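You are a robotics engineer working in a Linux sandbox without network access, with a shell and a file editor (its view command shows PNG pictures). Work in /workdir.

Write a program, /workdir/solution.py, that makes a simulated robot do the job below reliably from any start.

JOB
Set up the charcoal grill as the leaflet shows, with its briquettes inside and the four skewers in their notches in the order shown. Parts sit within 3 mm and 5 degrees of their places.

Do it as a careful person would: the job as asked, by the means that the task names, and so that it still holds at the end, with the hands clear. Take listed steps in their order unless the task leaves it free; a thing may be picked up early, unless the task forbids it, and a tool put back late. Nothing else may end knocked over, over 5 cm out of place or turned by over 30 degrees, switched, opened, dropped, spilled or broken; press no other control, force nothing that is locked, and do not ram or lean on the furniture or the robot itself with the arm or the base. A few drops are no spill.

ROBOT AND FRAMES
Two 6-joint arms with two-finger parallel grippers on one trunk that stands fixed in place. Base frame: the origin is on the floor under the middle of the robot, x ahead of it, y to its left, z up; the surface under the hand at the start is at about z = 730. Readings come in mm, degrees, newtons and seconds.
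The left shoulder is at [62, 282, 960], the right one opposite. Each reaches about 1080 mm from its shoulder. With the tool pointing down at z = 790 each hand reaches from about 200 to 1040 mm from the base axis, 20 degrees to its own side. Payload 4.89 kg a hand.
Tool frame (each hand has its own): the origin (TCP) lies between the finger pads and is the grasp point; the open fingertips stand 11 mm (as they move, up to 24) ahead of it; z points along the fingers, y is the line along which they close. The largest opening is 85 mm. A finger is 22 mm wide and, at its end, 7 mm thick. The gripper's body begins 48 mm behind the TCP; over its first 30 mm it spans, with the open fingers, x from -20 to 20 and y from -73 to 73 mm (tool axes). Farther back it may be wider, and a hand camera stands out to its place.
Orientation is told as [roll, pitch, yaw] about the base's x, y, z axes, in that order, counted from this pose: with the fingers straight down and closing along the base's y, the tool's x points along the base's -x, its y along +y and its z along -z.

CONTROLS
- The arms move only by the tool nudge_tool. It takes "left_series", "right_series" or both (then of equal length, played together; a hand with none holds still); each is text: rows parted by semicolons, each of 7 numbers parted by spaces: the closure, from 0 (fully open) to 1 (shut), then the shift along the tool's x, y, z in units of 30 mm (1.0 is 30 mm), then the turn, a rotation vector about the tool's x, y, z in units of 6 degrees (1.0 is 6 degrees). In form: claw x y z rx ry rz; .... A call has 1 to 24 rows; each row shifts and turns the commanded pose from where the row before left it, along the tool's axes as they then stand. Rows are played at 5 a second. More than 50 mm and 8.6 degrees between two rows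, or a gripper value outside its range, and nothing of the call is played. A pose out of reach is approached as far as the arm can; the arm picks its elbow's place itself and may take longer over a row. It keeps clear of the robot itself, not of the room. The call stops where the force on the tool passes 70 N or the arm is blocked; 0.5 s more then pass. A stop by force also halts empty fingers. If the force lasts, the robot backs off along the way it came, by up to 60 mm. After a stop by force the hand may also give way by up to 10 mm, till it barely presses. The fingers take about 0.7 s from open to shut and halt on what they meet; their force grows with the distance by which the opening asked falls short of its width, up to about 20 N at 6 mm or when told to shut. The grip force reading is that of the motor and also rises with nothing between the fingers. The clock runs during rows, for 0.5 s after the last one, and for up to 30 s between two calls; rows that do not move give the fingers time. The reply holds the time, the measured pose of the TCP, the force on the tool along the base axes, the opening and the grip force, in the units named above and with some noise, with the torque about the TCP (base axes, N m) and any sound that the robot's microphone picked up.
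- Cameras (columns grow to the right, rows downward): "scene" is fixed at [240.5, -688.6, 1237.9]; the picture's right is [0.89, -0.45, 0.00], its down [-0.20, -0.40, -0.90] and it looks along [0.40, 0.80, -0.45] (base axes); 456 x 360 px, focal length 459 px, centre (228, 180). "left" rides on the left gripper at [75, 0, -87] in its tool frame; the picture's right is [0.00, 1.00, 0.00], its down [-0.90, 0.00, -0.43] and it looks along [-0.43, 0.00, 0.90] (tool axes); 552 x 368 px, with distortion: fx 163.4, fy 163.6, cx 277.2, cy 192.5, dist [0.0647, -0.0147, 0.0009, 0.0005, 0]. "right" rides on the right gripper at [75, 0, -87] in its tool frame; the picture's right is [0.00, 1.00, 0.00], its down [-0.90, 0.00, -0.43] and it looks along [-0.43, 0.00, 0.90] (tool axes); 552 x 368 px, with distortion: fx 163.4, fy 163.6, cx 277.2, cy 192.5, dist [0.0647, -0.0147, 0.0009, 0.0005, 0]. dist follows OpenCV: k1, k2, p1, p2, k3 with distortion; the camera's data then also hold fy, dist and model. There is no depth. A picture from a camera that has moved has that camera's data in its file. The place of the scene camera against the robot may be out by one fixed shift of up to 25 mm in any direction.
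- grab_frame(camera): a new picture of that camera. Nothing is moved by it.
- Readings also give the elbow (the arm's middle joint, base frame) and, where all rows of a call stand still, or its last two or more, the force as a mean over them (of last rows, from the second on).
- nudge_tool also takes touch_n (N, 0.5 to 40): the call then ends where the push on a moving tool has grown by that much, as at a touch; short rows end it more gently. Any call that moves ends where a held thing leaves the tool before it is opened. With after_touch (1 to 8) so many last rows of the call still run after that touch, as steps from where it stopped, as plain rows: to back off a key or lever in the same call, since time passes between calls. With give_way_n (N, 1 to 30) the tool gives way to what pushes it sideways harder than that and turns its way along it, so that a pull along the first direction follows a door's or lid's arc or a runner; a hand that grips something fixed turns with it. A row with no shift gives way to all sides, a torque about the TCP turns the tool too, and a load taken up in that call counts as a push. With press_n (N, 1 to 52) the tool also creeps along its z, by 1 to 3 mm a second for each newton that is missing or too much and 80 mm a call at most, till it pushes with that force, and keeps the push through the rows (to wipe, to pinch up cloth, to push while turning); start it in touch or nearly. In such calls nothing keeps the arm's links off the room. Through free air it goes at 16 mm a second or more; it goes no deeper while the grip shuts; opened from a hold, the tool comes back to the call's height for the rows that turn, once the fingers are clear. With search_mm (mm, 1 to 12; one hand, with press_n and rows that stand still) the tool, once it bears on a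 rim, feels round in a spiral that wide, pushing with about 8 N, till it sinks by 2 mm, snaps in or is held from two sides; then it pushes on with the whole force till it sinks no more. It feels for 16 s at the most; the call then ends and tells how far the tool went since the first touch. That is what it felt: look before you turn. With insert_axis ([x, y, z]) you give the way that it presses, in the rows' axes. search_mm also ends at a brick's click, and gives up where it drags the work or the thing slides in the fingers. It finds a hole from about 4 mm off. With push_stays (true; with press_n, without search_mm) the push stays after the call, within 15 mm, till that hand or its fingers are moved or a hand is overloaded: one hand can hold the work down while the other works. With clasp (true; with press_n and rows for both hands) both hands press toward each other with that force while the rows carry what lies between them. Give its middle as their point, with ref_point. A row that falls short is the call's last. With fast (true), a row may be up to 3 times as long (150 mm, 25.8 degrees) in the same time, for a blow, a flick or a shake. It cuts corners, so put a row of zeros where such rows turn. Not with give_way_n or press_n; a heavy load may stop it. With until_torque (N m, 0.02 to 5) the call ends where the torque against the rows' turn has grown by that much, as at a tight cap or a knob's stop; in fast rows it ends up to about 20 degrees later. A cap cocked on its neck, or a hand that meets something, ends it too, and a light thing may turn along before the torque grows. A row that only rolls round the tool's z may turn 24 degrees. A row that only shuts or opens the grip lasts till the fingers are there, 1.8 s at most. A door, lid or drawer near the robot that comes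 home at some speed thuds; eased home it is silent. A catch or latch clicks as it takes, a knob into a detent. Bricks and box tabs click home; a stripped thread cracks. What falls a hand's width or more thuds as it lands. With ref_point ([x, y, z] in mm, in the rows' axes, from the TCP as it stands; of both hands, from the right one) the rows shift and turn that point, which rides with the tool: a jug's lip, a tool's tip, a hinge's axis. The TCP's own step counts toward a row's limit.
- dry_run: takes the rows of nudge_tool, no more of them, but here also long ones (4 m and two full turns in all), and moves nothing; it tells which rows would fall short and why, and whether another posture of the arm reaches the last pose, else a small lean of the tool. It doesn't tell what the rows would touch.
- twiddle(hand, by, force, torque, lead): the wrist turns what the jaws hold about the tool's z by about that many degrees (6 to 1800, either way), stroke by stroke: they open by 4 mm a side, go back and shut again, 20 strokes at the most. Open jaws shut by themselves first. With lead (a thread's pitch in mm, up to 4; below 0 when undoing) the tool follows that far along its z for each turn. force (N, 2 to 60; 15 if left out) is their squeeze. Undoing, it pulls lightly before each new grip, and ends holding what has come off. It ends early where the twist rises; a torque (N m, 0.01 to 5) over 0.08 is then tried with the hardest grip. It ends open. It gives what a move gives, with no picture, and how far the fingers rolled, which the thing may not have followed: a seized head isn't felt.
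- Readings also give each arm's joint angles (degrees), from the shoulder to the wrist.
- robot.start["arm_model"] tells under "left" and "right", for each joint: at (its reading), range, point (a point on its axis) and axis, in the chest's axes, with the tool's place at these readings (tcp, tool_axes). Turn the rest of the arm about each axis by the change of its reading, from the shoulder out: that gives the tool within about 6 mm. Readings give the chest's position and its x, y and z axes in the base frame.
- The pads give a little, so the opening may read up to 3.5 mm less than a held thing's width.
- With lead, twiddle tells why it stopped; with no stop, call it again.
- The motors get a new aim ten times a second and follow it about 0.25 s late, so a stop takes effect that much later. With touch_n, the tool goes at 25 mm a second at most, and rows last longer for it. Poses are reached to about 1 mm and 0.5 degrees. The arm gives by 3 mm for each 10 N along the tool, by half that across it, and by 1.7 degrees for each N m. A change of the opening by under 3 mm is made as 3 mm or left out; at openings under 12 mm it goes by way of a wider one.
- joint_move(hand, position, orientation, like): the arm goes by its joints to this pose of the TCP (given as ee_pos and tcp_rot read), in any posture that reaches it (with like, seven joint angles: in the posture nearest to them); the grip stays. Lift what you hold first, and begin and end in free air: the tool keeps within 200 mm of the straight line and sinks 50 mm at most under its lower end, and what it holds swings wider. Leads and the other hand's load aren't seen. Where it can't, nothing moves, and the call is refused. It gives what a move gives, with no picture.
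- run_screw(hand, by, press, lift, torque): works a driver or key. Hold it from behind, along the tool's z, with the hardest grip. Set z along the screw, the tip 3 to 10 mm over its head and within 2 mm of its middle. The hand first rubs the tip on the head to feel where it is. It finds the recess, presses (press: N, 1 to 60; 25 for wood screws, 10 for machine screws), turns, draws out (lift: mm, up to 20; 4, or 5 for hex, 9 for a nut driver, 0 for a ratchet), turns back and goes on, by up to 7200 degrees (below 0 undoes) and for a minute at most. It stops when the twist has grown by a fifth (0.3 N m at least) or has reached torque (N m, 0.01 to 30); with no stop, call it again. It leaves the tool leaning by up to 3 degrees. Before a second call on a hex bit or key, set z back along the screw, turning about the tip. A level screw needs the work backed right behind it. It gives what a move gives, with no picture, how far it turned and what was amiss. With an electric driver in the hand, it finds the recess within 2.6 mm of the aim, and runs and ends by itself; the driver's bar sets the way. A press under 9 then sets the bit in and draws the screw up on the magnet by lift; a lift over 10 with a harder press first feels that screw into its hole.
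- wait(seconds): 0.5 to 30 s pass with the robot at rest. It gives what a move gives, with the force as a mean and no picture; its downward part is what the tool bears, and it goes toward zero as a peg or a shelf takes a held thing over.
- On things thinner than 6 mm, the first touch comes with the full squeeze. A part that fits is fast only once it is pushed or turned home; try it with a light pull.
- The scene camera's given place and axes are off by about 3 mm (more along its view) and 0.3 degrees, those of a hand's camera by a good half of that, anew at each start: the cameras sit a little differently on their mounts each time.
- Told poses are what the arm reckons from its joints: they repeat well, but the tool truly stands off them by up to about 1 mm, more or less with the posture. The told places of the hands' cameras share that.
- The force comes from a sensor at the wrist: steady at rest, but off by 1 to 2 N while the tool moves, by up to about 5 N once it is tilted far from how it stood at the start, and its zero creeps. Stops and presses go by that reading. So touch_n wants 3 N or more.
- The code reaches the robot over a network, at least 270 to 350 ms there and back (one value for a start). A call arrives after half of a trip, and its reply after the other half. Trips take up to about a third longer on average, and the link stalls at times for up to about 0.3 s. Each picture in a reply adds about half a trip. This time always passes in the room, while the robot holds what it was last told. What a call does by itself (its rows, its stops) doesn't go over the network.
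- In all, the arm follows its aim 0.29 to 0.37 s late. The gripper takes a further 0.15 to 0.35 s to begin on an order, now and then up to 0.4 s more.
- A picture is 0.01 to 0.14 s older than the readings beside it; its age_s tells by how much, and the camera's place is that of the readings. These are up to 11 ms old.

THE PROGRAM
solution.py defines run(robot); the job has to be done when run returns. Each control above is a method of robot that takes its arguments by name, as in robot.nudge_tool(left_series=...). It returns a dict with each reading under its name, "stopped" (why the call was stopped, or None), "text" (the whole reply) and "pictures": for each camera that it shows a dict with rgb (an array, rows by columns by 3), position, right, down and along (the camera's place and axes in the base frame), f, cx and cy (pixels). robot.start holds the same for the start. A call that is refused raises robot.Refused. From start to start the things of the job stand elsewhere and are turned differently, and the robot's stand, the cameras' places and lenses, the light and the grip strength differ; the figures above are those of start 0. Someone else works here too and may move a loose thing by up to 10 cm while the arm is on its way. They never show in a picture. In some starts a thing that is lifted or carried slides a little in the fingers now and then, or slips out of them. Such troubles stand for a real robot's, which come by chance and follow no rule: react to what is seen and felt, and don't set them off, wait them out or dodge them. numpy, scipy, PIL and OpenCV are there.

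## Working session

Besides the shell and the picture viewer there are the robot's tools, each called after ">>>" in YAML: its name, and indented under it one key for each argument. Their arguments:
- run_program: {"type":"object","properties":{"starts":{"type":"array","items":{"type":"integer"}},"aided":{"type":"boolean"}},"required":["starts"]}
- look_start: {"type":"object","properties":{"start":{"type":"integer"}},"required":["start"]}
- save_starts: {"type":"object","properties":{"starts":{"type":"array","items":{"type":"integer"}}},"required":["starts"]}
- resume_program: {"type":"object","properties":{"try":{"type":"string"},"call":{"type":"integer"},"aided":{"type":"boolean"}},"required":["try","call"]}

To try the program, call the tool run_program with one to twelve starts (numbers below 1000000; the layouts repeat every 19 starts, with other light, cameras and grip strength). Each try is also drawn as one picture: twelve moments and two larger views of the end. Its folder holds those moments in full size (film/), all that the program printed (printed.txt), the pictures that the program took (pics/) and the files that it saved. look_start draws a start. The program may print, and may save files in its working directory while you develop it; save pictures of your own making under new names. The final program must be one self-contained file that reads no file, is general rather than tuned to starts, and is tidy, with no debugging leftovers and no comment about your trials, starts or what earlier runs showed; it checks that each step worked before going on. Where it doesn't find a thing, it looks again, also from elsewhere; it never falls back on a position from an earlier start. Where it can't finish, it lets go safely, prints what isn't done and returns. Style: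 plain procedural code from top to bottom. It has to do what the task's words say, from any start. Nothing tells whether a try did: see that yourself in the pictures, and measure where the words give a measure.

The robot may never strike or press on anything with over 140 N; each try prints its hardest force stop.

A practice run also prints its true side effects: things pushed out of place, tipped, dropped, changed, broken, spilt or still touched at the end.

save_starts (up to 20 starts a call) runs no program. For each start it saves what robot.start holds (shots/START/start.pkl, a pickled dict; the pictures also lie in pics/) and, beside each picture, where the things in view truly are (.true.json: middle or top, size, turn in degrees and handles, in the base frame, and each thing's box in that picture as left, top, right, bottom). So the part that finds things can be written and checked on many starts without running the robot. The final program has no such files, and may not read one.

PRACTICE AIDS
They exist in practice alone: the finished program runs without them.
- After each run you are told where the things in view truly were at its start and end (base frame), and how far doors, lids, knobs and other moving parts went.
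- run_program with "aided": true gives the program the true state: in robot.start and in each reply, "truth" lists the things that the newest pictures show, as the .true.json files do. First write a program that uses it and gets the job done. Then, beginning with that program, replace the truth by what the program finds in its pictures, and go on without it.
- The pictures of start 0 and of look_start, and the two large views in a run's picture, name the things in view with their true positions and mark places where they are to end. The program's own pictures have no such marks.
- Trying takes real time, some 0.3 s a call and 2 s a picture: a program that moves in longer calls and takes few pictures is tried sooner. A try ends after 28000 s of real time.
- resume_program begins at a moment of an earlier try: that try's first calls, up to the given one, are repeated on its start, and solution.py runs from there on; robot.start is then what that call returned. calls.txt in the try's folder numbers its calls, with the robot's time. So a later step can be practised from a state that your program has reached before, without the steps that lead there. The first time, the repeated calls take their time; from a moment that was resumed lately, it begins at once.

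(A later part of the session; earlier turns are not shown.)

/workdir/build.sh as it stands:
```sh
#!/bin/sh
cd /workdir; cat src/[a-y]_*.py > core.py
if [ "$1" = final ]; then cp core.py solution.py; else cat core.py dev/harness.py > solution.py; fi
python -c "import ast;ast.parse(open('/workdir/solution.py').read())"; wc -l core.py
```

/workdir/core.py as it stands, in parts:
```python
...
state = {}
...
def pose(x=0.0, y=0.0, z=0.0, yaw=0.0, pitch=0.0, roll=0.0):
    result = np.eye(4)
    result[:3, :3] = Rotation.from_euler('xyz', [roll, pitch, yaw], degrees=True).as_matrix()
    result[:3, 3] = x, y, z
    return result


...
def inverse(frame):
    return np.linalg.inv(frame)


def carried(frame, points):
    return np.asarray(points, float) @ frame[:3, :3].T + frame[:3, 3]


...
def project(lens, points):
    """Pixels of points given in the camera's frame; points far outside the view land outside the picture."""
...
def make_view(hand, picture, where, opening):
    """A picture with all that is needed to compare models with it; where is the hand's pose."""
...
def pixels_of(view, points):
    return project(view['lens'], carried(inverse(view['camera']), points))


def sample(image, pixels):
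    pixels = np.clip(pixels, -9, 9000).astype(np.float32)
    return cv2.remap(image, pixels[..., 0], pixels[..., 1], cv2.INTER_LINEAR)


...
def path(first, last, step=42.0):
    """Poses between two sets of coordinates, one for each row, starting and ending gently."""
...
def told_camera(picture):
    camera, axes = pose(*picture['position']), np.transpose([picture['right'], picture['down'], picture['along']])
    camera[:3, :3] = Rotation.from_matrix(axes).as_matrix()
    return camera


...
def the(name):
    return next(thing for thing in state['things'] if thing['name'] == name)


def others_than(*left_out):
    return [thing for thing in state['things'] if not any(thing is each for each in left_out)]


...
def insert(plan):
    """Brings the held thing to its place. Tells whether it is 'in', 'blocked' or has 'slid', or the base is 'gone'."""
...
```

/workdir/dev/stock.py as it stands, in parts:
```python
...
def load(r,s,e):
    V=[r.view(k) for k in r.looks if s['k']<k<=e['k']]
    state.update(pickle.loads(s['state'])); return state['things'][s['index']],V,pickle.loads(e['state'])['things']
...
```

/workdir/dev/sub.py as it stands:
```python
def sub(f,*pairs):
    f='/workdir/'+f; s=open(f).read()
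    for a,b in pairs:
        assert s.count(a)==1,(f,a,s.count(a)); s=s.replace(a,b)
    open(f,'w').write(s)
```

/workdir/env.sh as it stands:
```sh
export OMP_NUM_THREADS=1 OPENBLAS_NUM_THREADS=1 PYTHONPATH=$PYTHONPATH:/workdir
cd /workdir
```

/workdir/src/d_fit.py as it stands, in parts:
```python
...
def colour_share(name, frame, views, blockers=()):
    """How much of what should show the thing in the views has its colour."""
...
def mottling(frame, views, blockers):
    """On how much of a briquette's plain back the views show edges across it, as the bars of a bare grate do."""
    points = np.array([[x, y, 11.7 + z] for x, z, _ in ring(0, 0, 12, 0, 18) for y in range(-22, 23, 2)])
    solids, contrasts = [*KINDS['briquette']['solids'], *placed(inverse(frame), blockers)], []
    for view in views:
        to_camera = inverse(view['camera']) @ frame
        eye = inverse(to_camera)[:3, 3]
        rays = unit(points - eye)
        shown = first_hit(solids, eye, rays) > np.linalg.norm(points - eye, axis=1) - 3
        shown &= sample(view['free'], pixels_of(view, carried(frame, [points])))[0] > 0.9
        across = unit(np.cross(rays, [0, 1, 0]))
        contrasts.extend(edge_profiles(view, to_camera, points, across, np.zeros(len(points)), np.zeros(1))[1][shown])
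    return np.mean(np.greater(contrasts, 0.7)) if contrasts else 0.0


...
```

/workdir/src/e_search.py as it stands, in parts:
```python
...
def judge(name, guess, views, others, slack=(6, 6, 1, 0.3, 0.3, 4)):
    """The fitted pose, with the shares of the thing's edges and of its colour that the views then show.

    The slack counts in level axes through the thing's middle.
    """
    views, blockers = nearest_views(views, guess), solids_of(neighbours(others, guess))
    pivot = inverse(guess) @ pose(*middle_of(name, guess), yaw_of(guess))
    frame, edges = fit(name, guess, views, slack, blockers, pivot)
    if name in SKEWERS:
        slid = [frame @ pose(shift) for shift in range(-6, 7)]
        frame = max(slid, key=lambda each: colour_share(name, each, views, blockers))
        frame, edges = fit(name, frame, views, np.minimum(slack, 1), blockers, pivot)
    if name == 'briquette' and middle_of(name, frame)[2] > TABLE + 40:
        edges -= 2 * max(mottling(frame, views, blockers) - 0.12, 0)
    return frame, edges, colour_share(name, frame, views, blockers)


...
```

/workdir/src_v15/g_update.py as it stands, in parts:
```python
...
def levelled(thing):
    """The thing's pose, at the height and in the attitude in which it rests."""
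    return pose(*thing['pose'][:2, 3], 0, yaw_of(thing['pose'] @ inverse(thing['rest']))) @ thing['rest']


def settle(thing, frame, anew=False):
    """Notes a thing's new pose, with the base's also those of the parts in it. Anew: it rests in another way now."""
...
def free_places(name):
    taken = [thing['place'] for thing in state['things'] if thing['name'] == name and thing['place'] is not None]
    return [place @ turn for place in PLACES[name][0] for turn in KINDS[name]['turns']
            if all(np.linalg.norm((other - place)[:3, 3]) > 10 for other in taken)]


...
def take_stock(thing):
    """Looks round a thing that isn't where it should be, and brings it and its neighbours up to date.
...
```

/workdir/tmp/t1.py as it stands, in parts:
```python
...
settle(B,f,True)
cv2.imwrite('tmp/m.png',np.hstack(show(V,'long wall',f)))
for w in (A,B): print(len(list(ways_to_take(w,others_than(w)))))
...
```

```bash
cd /workdir && . ./env.sh && for j in 1 4; do grep -h "judge$j pepper" runs/02[1-8]_*/log.txt | sed -E 's/.*\] ([0-9]\.[0-9]{2}) ([0-9]\.[0-9]{2}).*/\2 \1/' | awk '$2>0.5' | sort | head -8 | tr '\n' ';'; echo; done
python - <<'E'
import sys
sys.path.insert(0,'dev')
from sub import sub
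sub('src/d_fit.py',("range(-22, 23, 2)","range(-18, 19, 2)"))
sub('src/e_search.py',
("""    The slack counts in level axes through the thing's middle.
""","""    The slack counts in level axes through the thing's middle. Edges don't count where the colour is missing,
    nor where the grate shows through a briquette.
"""),
("""        edges -= 2 * max(mottling(frame, views, blockers) - 0.12, 0)
    return frame, edges, colour_share(name, frame, views, blockers)
""","""        edges *= np.interp(mottling(frame, views, blockers), (0.18, 0.45), (1, 0))
    colour = colour_share(name, frame, views, blockers)
    return frame, edges * min(colour / 0.1, 1), colour
"""))
E
grep -n "judge(" src/*.py
```

```text
0.15 0.65;0.15 0.70;0.15 0.75;0.16 0.63;0.18 0.64;0.19 0.59;0.20 0.68;0.23 0.57;
0.00 0.51;0.13 0.69;0.13 0.69;0.20 0.52;0.23 0.55;0.23 0.58;0.24 0.53;0.24 0.58;
src/e_search.py:123:def judge(name, guess, views, others, slack=(6, 6, 1, 0.3, 0.3, 4)):
src/e_search.py:152:            frame, edges, colour = judge(name, guess @ turn, views, others)
src/g_update.py:22:    frame, edges, colour = judge(thing['name'], levelled(thing), [view], others_than(thing), (6, 6, 0.7, 0.3, 0.3, 4))
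src/g_update.py:99:        frame, edges, colour = judge(name, guess, views, others, slack)
src/g_update.py:123:        return judge(thing['name'], thing['pose'], views, others_than(thing), (2, 2, 0.7, 0.3, 0.3, 2))[1] > 0.55
src/g_update.py:124:    frame, edges, _ = judge(thing['name'], levelled(thing), views, others_than(thing), (10, 10, 0.7, 0.3, 0.3, 6))
src/i_act.py:159:    frame, edges, _ = judge(thing['name'], seat, views, others_than(thing), (4, 4, 2, 2, 2, 4))
```

```bash
cd /workdir && grep "judge1 pepper" runs/02[1-8]_*/log.txt | grep -E " 0\.[5-9][0-9] 0\.(1[0-9]|2[0-3])" | cut -c1-150; grep -n "pepper" runs/023_start500/log.txt | cut -c1-170 | tail -32
```

```text
runs/022_start412/log.txt:[666 1653s]   judge1 pepper d [5.2 0.3 -0.4 0. -0.1 0.1] 0.57 0.23 
runs/022_start412/log.txt:[690 1700s]   judge1 pepper d [2.4 -0.5 2. 2.4 -0.9 -0.3] 0.59 0.19 
runs/023_start503/log.txt:[693 1775s]   judge1 pepper d [-3.5 -0.3 2.2 0.6 -0.8 -0.6] 0.70 0.15 
runs/023_start505/log.txt:[514 1172s]   judge1 pepper d [0.7 -0.8 2.3 0.2 0.1 -0.9] 0.63 0.16 
runs/023_start506/log.txt:[493 1126s]   judge1 pepper d [4.3 -0.7 1.4 0.7 -0.2 -0.1] 0.75 0.15 
runs/023_start509/log.txt:[488 1130s]   judge1 pepper d [2. -0.4 0.1 -0. 0. -0.2] 0.68 0.20 
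runs/023_start509/log.txt:[490 1133s]   judge1 pepper d [-1.1 -0.5 0.3 0. -0.2 0.2] 0.64 0.18 
runs/023_start509/log.txt:[514 1175s]   judge1 pepper d [2.6 1.1 1.3 -0.2 -1.1 -0.8] 0.67 0.23 
runs/023_start510/log.txt:[486 1170s]   judge1 pepper d [3.6 0.1 -0. 0. -0. 0.1] 0.65 0.15 
971:[674 1796s]   judge4 pepper d [3.3 -0.4 0.5 2.6 -1.4 -1. ] 0.63 0.26 [647.9 118.3 847.1 1.6 15.7 -32.2]
972:[674 1796s]   judge4 pepper d [-0.2 0.3 0.2 -1.7 4.2 0.5] 0.47 0.28 [653.4 115.3 844.9 -2.2 1.8 -35.8]
973:[674 1796s]   judge4 pepper d [7.7 0.9 1.4 0.3 -1.7 0.5] 0.53 0.27 [655.7 118.6 853.2 -2.4 21.8 -36.3]
974:[674 1796s]   judge4 pepper d [4.5 3. -0. -0. 0. 1.8] 0.32 0.01 [658.2 114.7 758. -0. 0. -29.5]
975:[674 1796s]   judge4 pepper d [2.1 -2.3 -0. -0. -0. 4.7] 0.37 0.00 [663. 105.3 758. -0. -0. -25.8]
976:[674 1796s]   judge4 pepper d [3.1 8.2 -0. 0. 0. 0.2] 0.43 0.02 [661.3 120.9 758. 0. 0. -33.9]
977:[674 1796s]   judge4 pepper d [-5.5 -1.3 -0.1 -0. -0. -1.8] 0.35 0.14 [676.3 109.6 829.1 0. -0. -2.1]
978:[674 1796s]  LOCATED pepper 0.91 [653.2 115.1 845.5 0.6 15.7 -32.2] 
979:[674 1796s] !! STOCK -> pepper [653.2 115.1 845.5 0.6 15.7 -32.2] 
980:[674 1796s] ==== plan pepper [653.2 115.1 845.5 0.6 15.7 -32.2] left across 34 tilts 1 16 to [-66. 0. -90.] 10.8
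982:[677 1823s]   judge1 pepper d [5.7 -0.7 0.3 0.1 0. -0.4] 0.63 0.32 
984:[679 1825s]   judge1 pepper d [-2.2 0. -1.9 -0.1 0. 0.2] 0.69 0.32 
987:[692 1851s]     fit pepper d [-0.3 -0.1 -0. 0. -0. 0. ] 0.59 
988:[692 1851s]     fit pepper d [-2.6 -0.1 1.6 0. 0.1 0. ] 0.66 
989:[692 1851s]     fit pepper d [-1.7 -0.3 -0.7 -0. -4.6 0.3] 0.64 
990:[692 1851s]     fit pepper d [3.8 -0.4 2.9 0. -2.2 0.2] 0.66 
991:[692 1851s]     fit pepper d [-2.8 -0.4 -2.8 -0. -2.6 0.4] 0.61 
992:[692 1851s]   HELD pepper True d [-0.3 -0.1 -0. 0. -0. 0. ] w 11.5 F 19.0 nominal 
994:[694 1855s]     fit pepper d [-0.1 -0.2 0. -0. -0. 0.1] 0.58 
995:[694 1855s]     fit pepper d [1.9 -0.2 0.9 0. 2.5 -0. ] 0.62 
996:[694 1855s]     fit pepper d [-3.2 -0.2 1.7 0. 3.6 0. ] 0.65 
997:[694 1855s]     fit pepper d [-1. -0.2 2.6 -0. -0.6 0.4] 0.62 
998:[694 1855s]     fit pepper d [0.2 -0.2 -0.4 -0. 2.5 0.5] 0.67 
999:[694 1855s]   HELD pepper True d [-0.1 -0.2 0. -0. -0. 0.1] w 11.5 F 18.8 nominal 
1002:[697 1860s]     fit pepper d [-0.2 -0.1 -0.1 -0. -0.1 0.2] 0.60 
1003:[697 1860s]     fit pepper d [-1. -0.1 -2.8 0. -0.6 0.3] 0.57 
1004:[697 1860s]     fit pepper d [0.2 -0.3 0.3 -0. -3.1 0.4] 0.62 
1005:[697 1860s]     fit pepper d [1.1 -0.4 1.8 0. -0.4 0.4] 0.64 
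1006:[697 1860s]     fit pepper d [1.4 -0.3 0.2 0. 4.3 0.6] 0.62 
1007:[697 1860s]   HELD pepper True d [-0.2 -0.1 -0.1 -0. -0.1 0.2] w 11.5 F 18.6 nominal 
1014:[703 1872s]   judge1 pepper d [3. -0.8 2.2 2.9 0. 0.2] 0.65 0.29 
1024:[713 1902s]   judge4 pepper d [-2.7 -0.1 0.9 0. -0.1 0.5] 0.74 0.25 [678.8 110.8 829.6 -0.2 -0.5 0.1]
```

```bash
cd /workdir && . ./env.sh && python - <<'E'
import sys
sys.path.insert(0,'dev')
from sub import sub
sub('src/g_update.py',
("""    frame, edges, colour = judge(thing['name'], levelled(thing), [view], others_than(thing), (6, 6, 0.7, 0.3, 0.3, 4))
    found = edges > 0.5 and colour > 0.15
    if found:
        settle(thing, frame)
    return found
""","""    frame, edges, _ = judge(thing['name'], levelled(thing), [view], others_than(thing), (6, 6, 0.7, 0.3, 0.3, 4))
    if edges > 0.5:
        settle(thing, frame)
    return edges > 0.5
"""))
E
cat > tmp/t804.py <<'E'
from dev.rl import *
import dev.lab as L, json
R=Run('030_start804')
def view(k,w=0):
    p=json.load(open('runs/029_start804/pics/%03d_left.json'%k)); p['rgb']=cv2.imread('runs/029_start804/pics/%03d_left.png'%k)[...,::-1].copy()
    return make_view('left',p,told_camera(p)@inverse(R.told['left']),w)
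for old in (True,False):
    s=[s for s in R.d['states'] if s['tag']=='move' and s['k']==127][0]; state.update(pickle.loads(s['state']))
    if old: keep=L.mottling; L.mottling=lambda *a:0
    else: L.mottling=keep
    t=[t for t in state['things'] if t['name']=='briquette' and abs(t['pose'][0,3]-876)<9][0]; b=the('base')['pose']
    settle(t,b@pose(31.3,0,43.5),anew=True)
    V=[view(k) for k in (194,196,198,201)]
    print('old' if old else 'new',[(round(pl[0,3]),np.round(judge('briquette',b@pl,V,others_than(t),(1.5,1.5,.5,.3,.3,1))[1:],2)) for pl in free_places('briquette')])
    L.look_round=lambda c:V
    take_stock(t); print(t['pose'][:3,3],None if t['place'] is None else t['place'][:3,3],[x['place'][0,3] for x in state['things'] if x['name']=='briquette' and x['place'] is not None])
E
python -m tmp.t804
```

```text
old [(-31, array([0.66, 0.67])), (-31, array([0.7 , 0.67])), (31, array([0.58, 0.85])), (31, array([0.59, 0.85])), (0, array([0.53, 0.6 ])), (0, array([0.55, 0.61]))]
[681.73 146.26 771.6 ] [-31.3   0.   42.2] [np.float64(62.60000000000002), np.float64(-31.3), np.float64(-62.6)]
new [(-31, array([0.  , 0.67])), (-31, array([0.  , 0.67])), (31, array([0.58, 0.85])), (31, array([0.59, 0.85])), (0, array([0. , 0.6])), (0, array([0.  , 0.61]))]
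[683.75 208.38 771.59] [31.3  0.  42.2] [np.float64(62.60000000000002), np.float64(31.3), np.float64(-62.6)]
```

```bash
cd /workdir && . ./env.sh && cat > dev/ends.py <<'E'
"""Rectified top view of the finished grill from the last pictures of each try of a batch."""
import sys,glob,json,cv2,numpy as np
sys.path.insert(0,'/workdir')
from core import project,told_camera,inverse,carried
tiles=[]
for d in sorted(glob.glob('/workdir/runs/%s_*'%sys.argv[1])):
    fs=sorted(glob.glob(d+'/pics/*.json'),key=lambda f:int(f.split('/')[-1].split('_')[0]))[-4:]
    P=[json.load(open(f)) for f in fs]; C=[told_camera(p) for p in P]
    c=np.mean([x[:2,3] for x in C],0); i=int(np.argmin([x[0,3] for x in C]))
    u,v=np.mgrid[150:-150:-0.75,150:-150:-0.75]; pts=np.dstack([c[0]+u,c[1]+v,np.full_like(u,830)])
    px=project(P[i],carried(inverse(C[i]),pts)).astype(np.float32)
    im=cv2.remap(cv2.imread(fs[i][:-4]+'png'),px[...,0],px[...,1],cv2.INTER_CUBIC); im=np.uint8(255*(im/255.)**0.75)
    cv2.putText(im,d.split('start')[-1],(5,22),0,0.7,(0,255,255),2); tiles.append(im)
tiles+=[np.zeros_like(tiles[0])]*(-len(tiles)%4)
cv2.imwrite('/workdir/tmp/ends.png',np.vstack([np.hstack(tiles[i:i+4]) for i in range(0,len(tiles),4)]))
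E
./build.sh >/dev/null; python dev/ends.py 029; cat dev/brief.sh
```

```text
#!/bin/sh
for d in runs/$1*; do echo "${d#runs/}: $(awk '/DROPPED/{printf " |D:%s", $5} /left the tool/{printf " SLIP(%s)", cur} /==== plan/{ cur=$5; if ($0 ~ /DRAG/) printf " drag"; else if ($0 ~ /RELAY/) {match($0,/across [0-9.]+/); printf " r%s", substr($0,RSTART+7,RLENGTH-7)} } /pick_up -> False/{printf " pf(%s)", cur} /blocked/{printf " blk(%s)", cur} /insert -> slid/{printf " slid(%s)", cur} /HELD.* False/{printf " H(%s)", cur} /gone/{printf " gone"} /TROUBLE|Error/{printf " TROUBLE"}' $d/log.txt)"; done
```

View /workdir/tmp/ends.png

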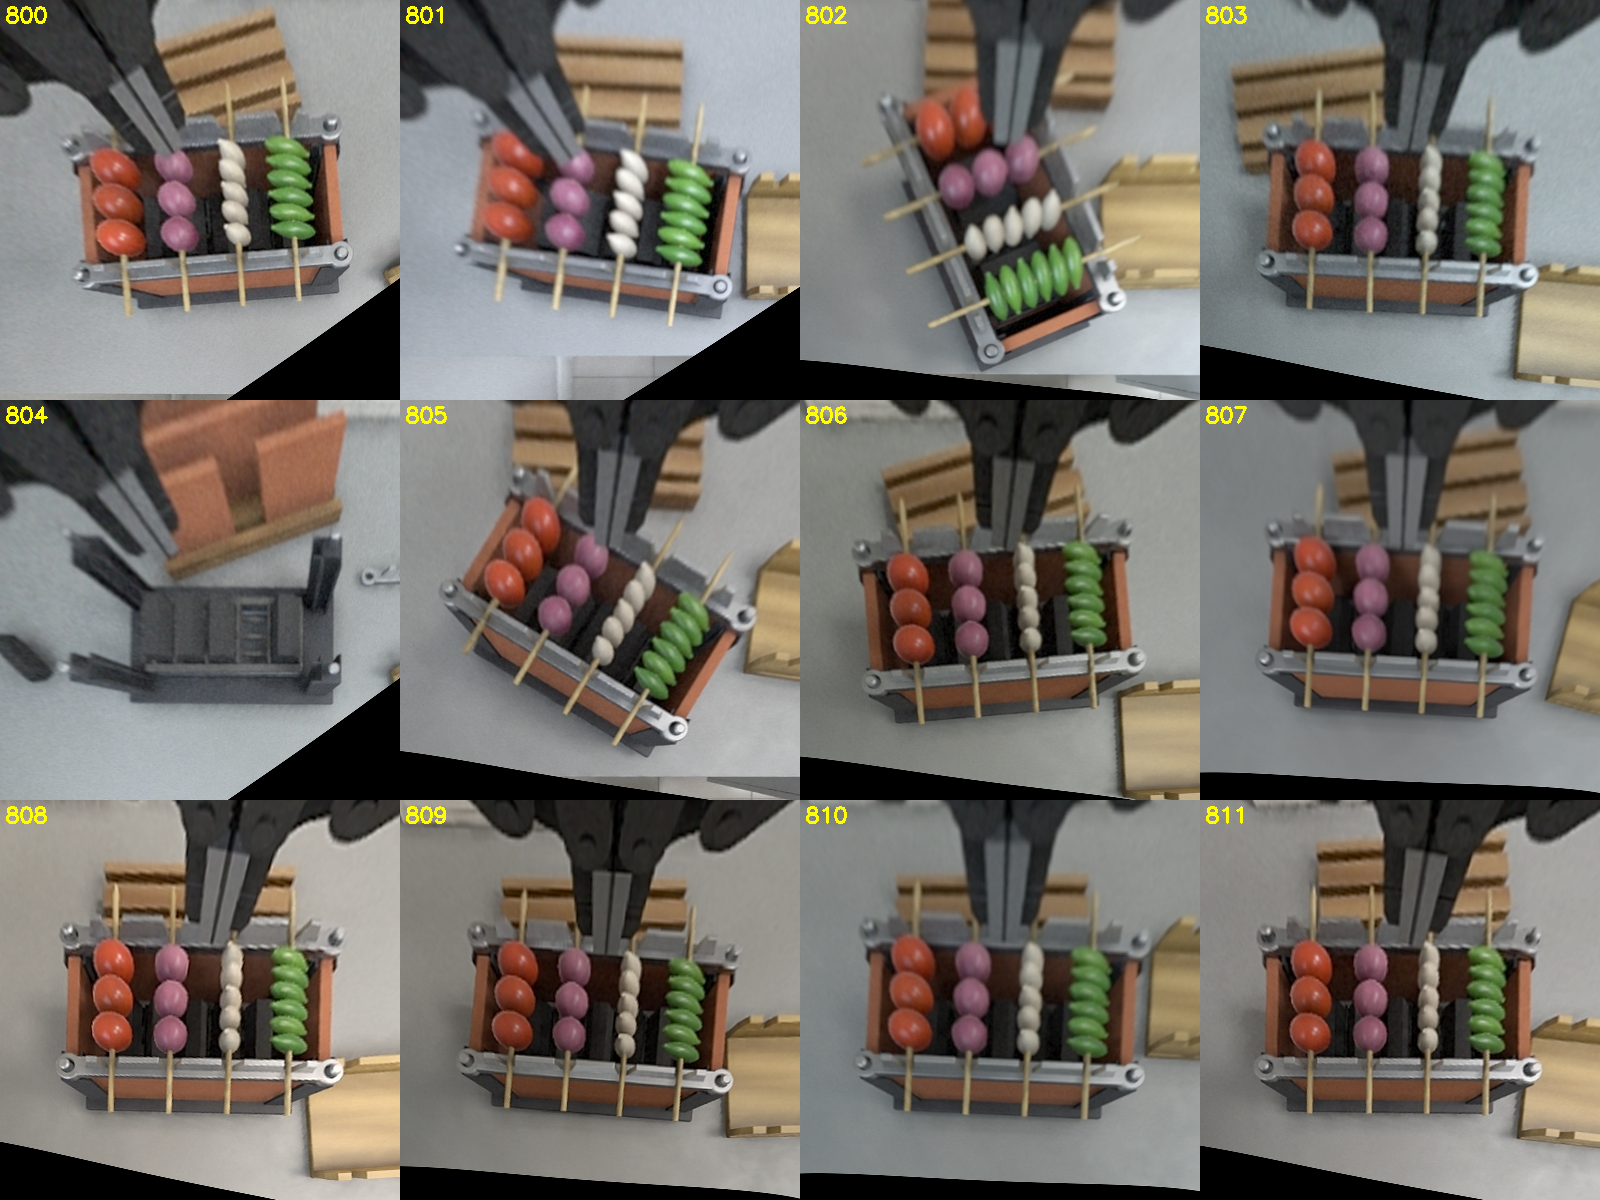

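```bash
cd /workdir && . ./env.sh && cat > tmp/leaf.py <<'E'
from dev.rl import *
seen={}
for d in sorted(glob.glob('runs/028_*')+glob.glob('runs/021_*')):
    n=int(d.split('start')[-1]); 
    if n%19 in seen: continue
    R=Run(os.path.basename(d)); st=pickle.loads(R.d['states'][0]['state']); f=[t for t in st['things'] if t['name']=='leaflet'][0]['pose']
    h,y=np.mgrid[300:0:-1.4,215:-215:-1.4]; s=np.hypot(147,267)
    pts=carried(f,np.dstack([h*147/s+3,y,h*267/s+3]))
    V=[R.view(k) for k in R.looks[2:14]]; c=carried(f,[40,-120,70])
    def cost(v):
        q=pixels_of(v,np.array([[c]])); return np.linalg.norm(v['camera'][:3,3]-c)+900*(1-sample(v['free'],q)[0,0])
    v=min(V,key=cost); im=sample(v['rgb'],pixels_of(v,pts))[...,::-1].copy(); cv2.putText(im,str(n%19),(3,18),0,0.6,(0,0,255),2); seen[n%19]=im
T=[seen[k] for k in sorted(seen)]; print(len(T)); T+=[T[0]*0]*(-len(T)%5)
cv2.imwrite('tmp/m.png',np.vstack([np.hstack(T[i:i+5]) for i in range(0,len(T),5)]))
E
python -m tmp.leaf
```

```text
19
```

View /workdir/tmp/m.png

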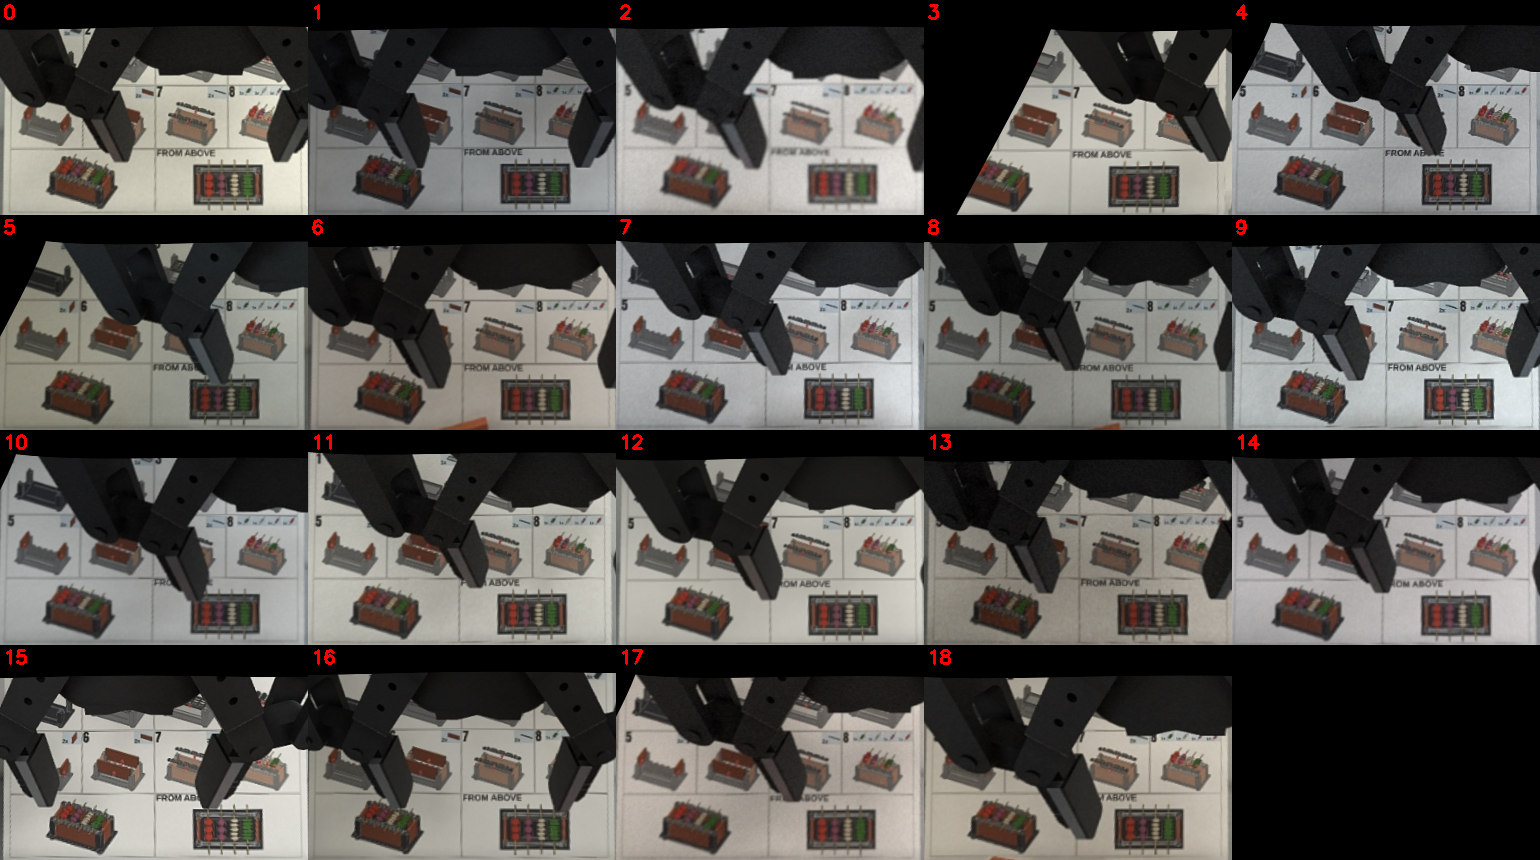

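```bash
cd /workdir && . ./env.sh && ./build.sh && cp -r src src_v16 && cat >> solution.py <<'E'
_INJECT = ([['briquette']], {'briquette': 0.45})
_CALLS = [0, 1, 1, 1, 2, 2, 2, 3, 3]
STEPS = STEPS[:3]
E
```

```text
1674 core.py
```

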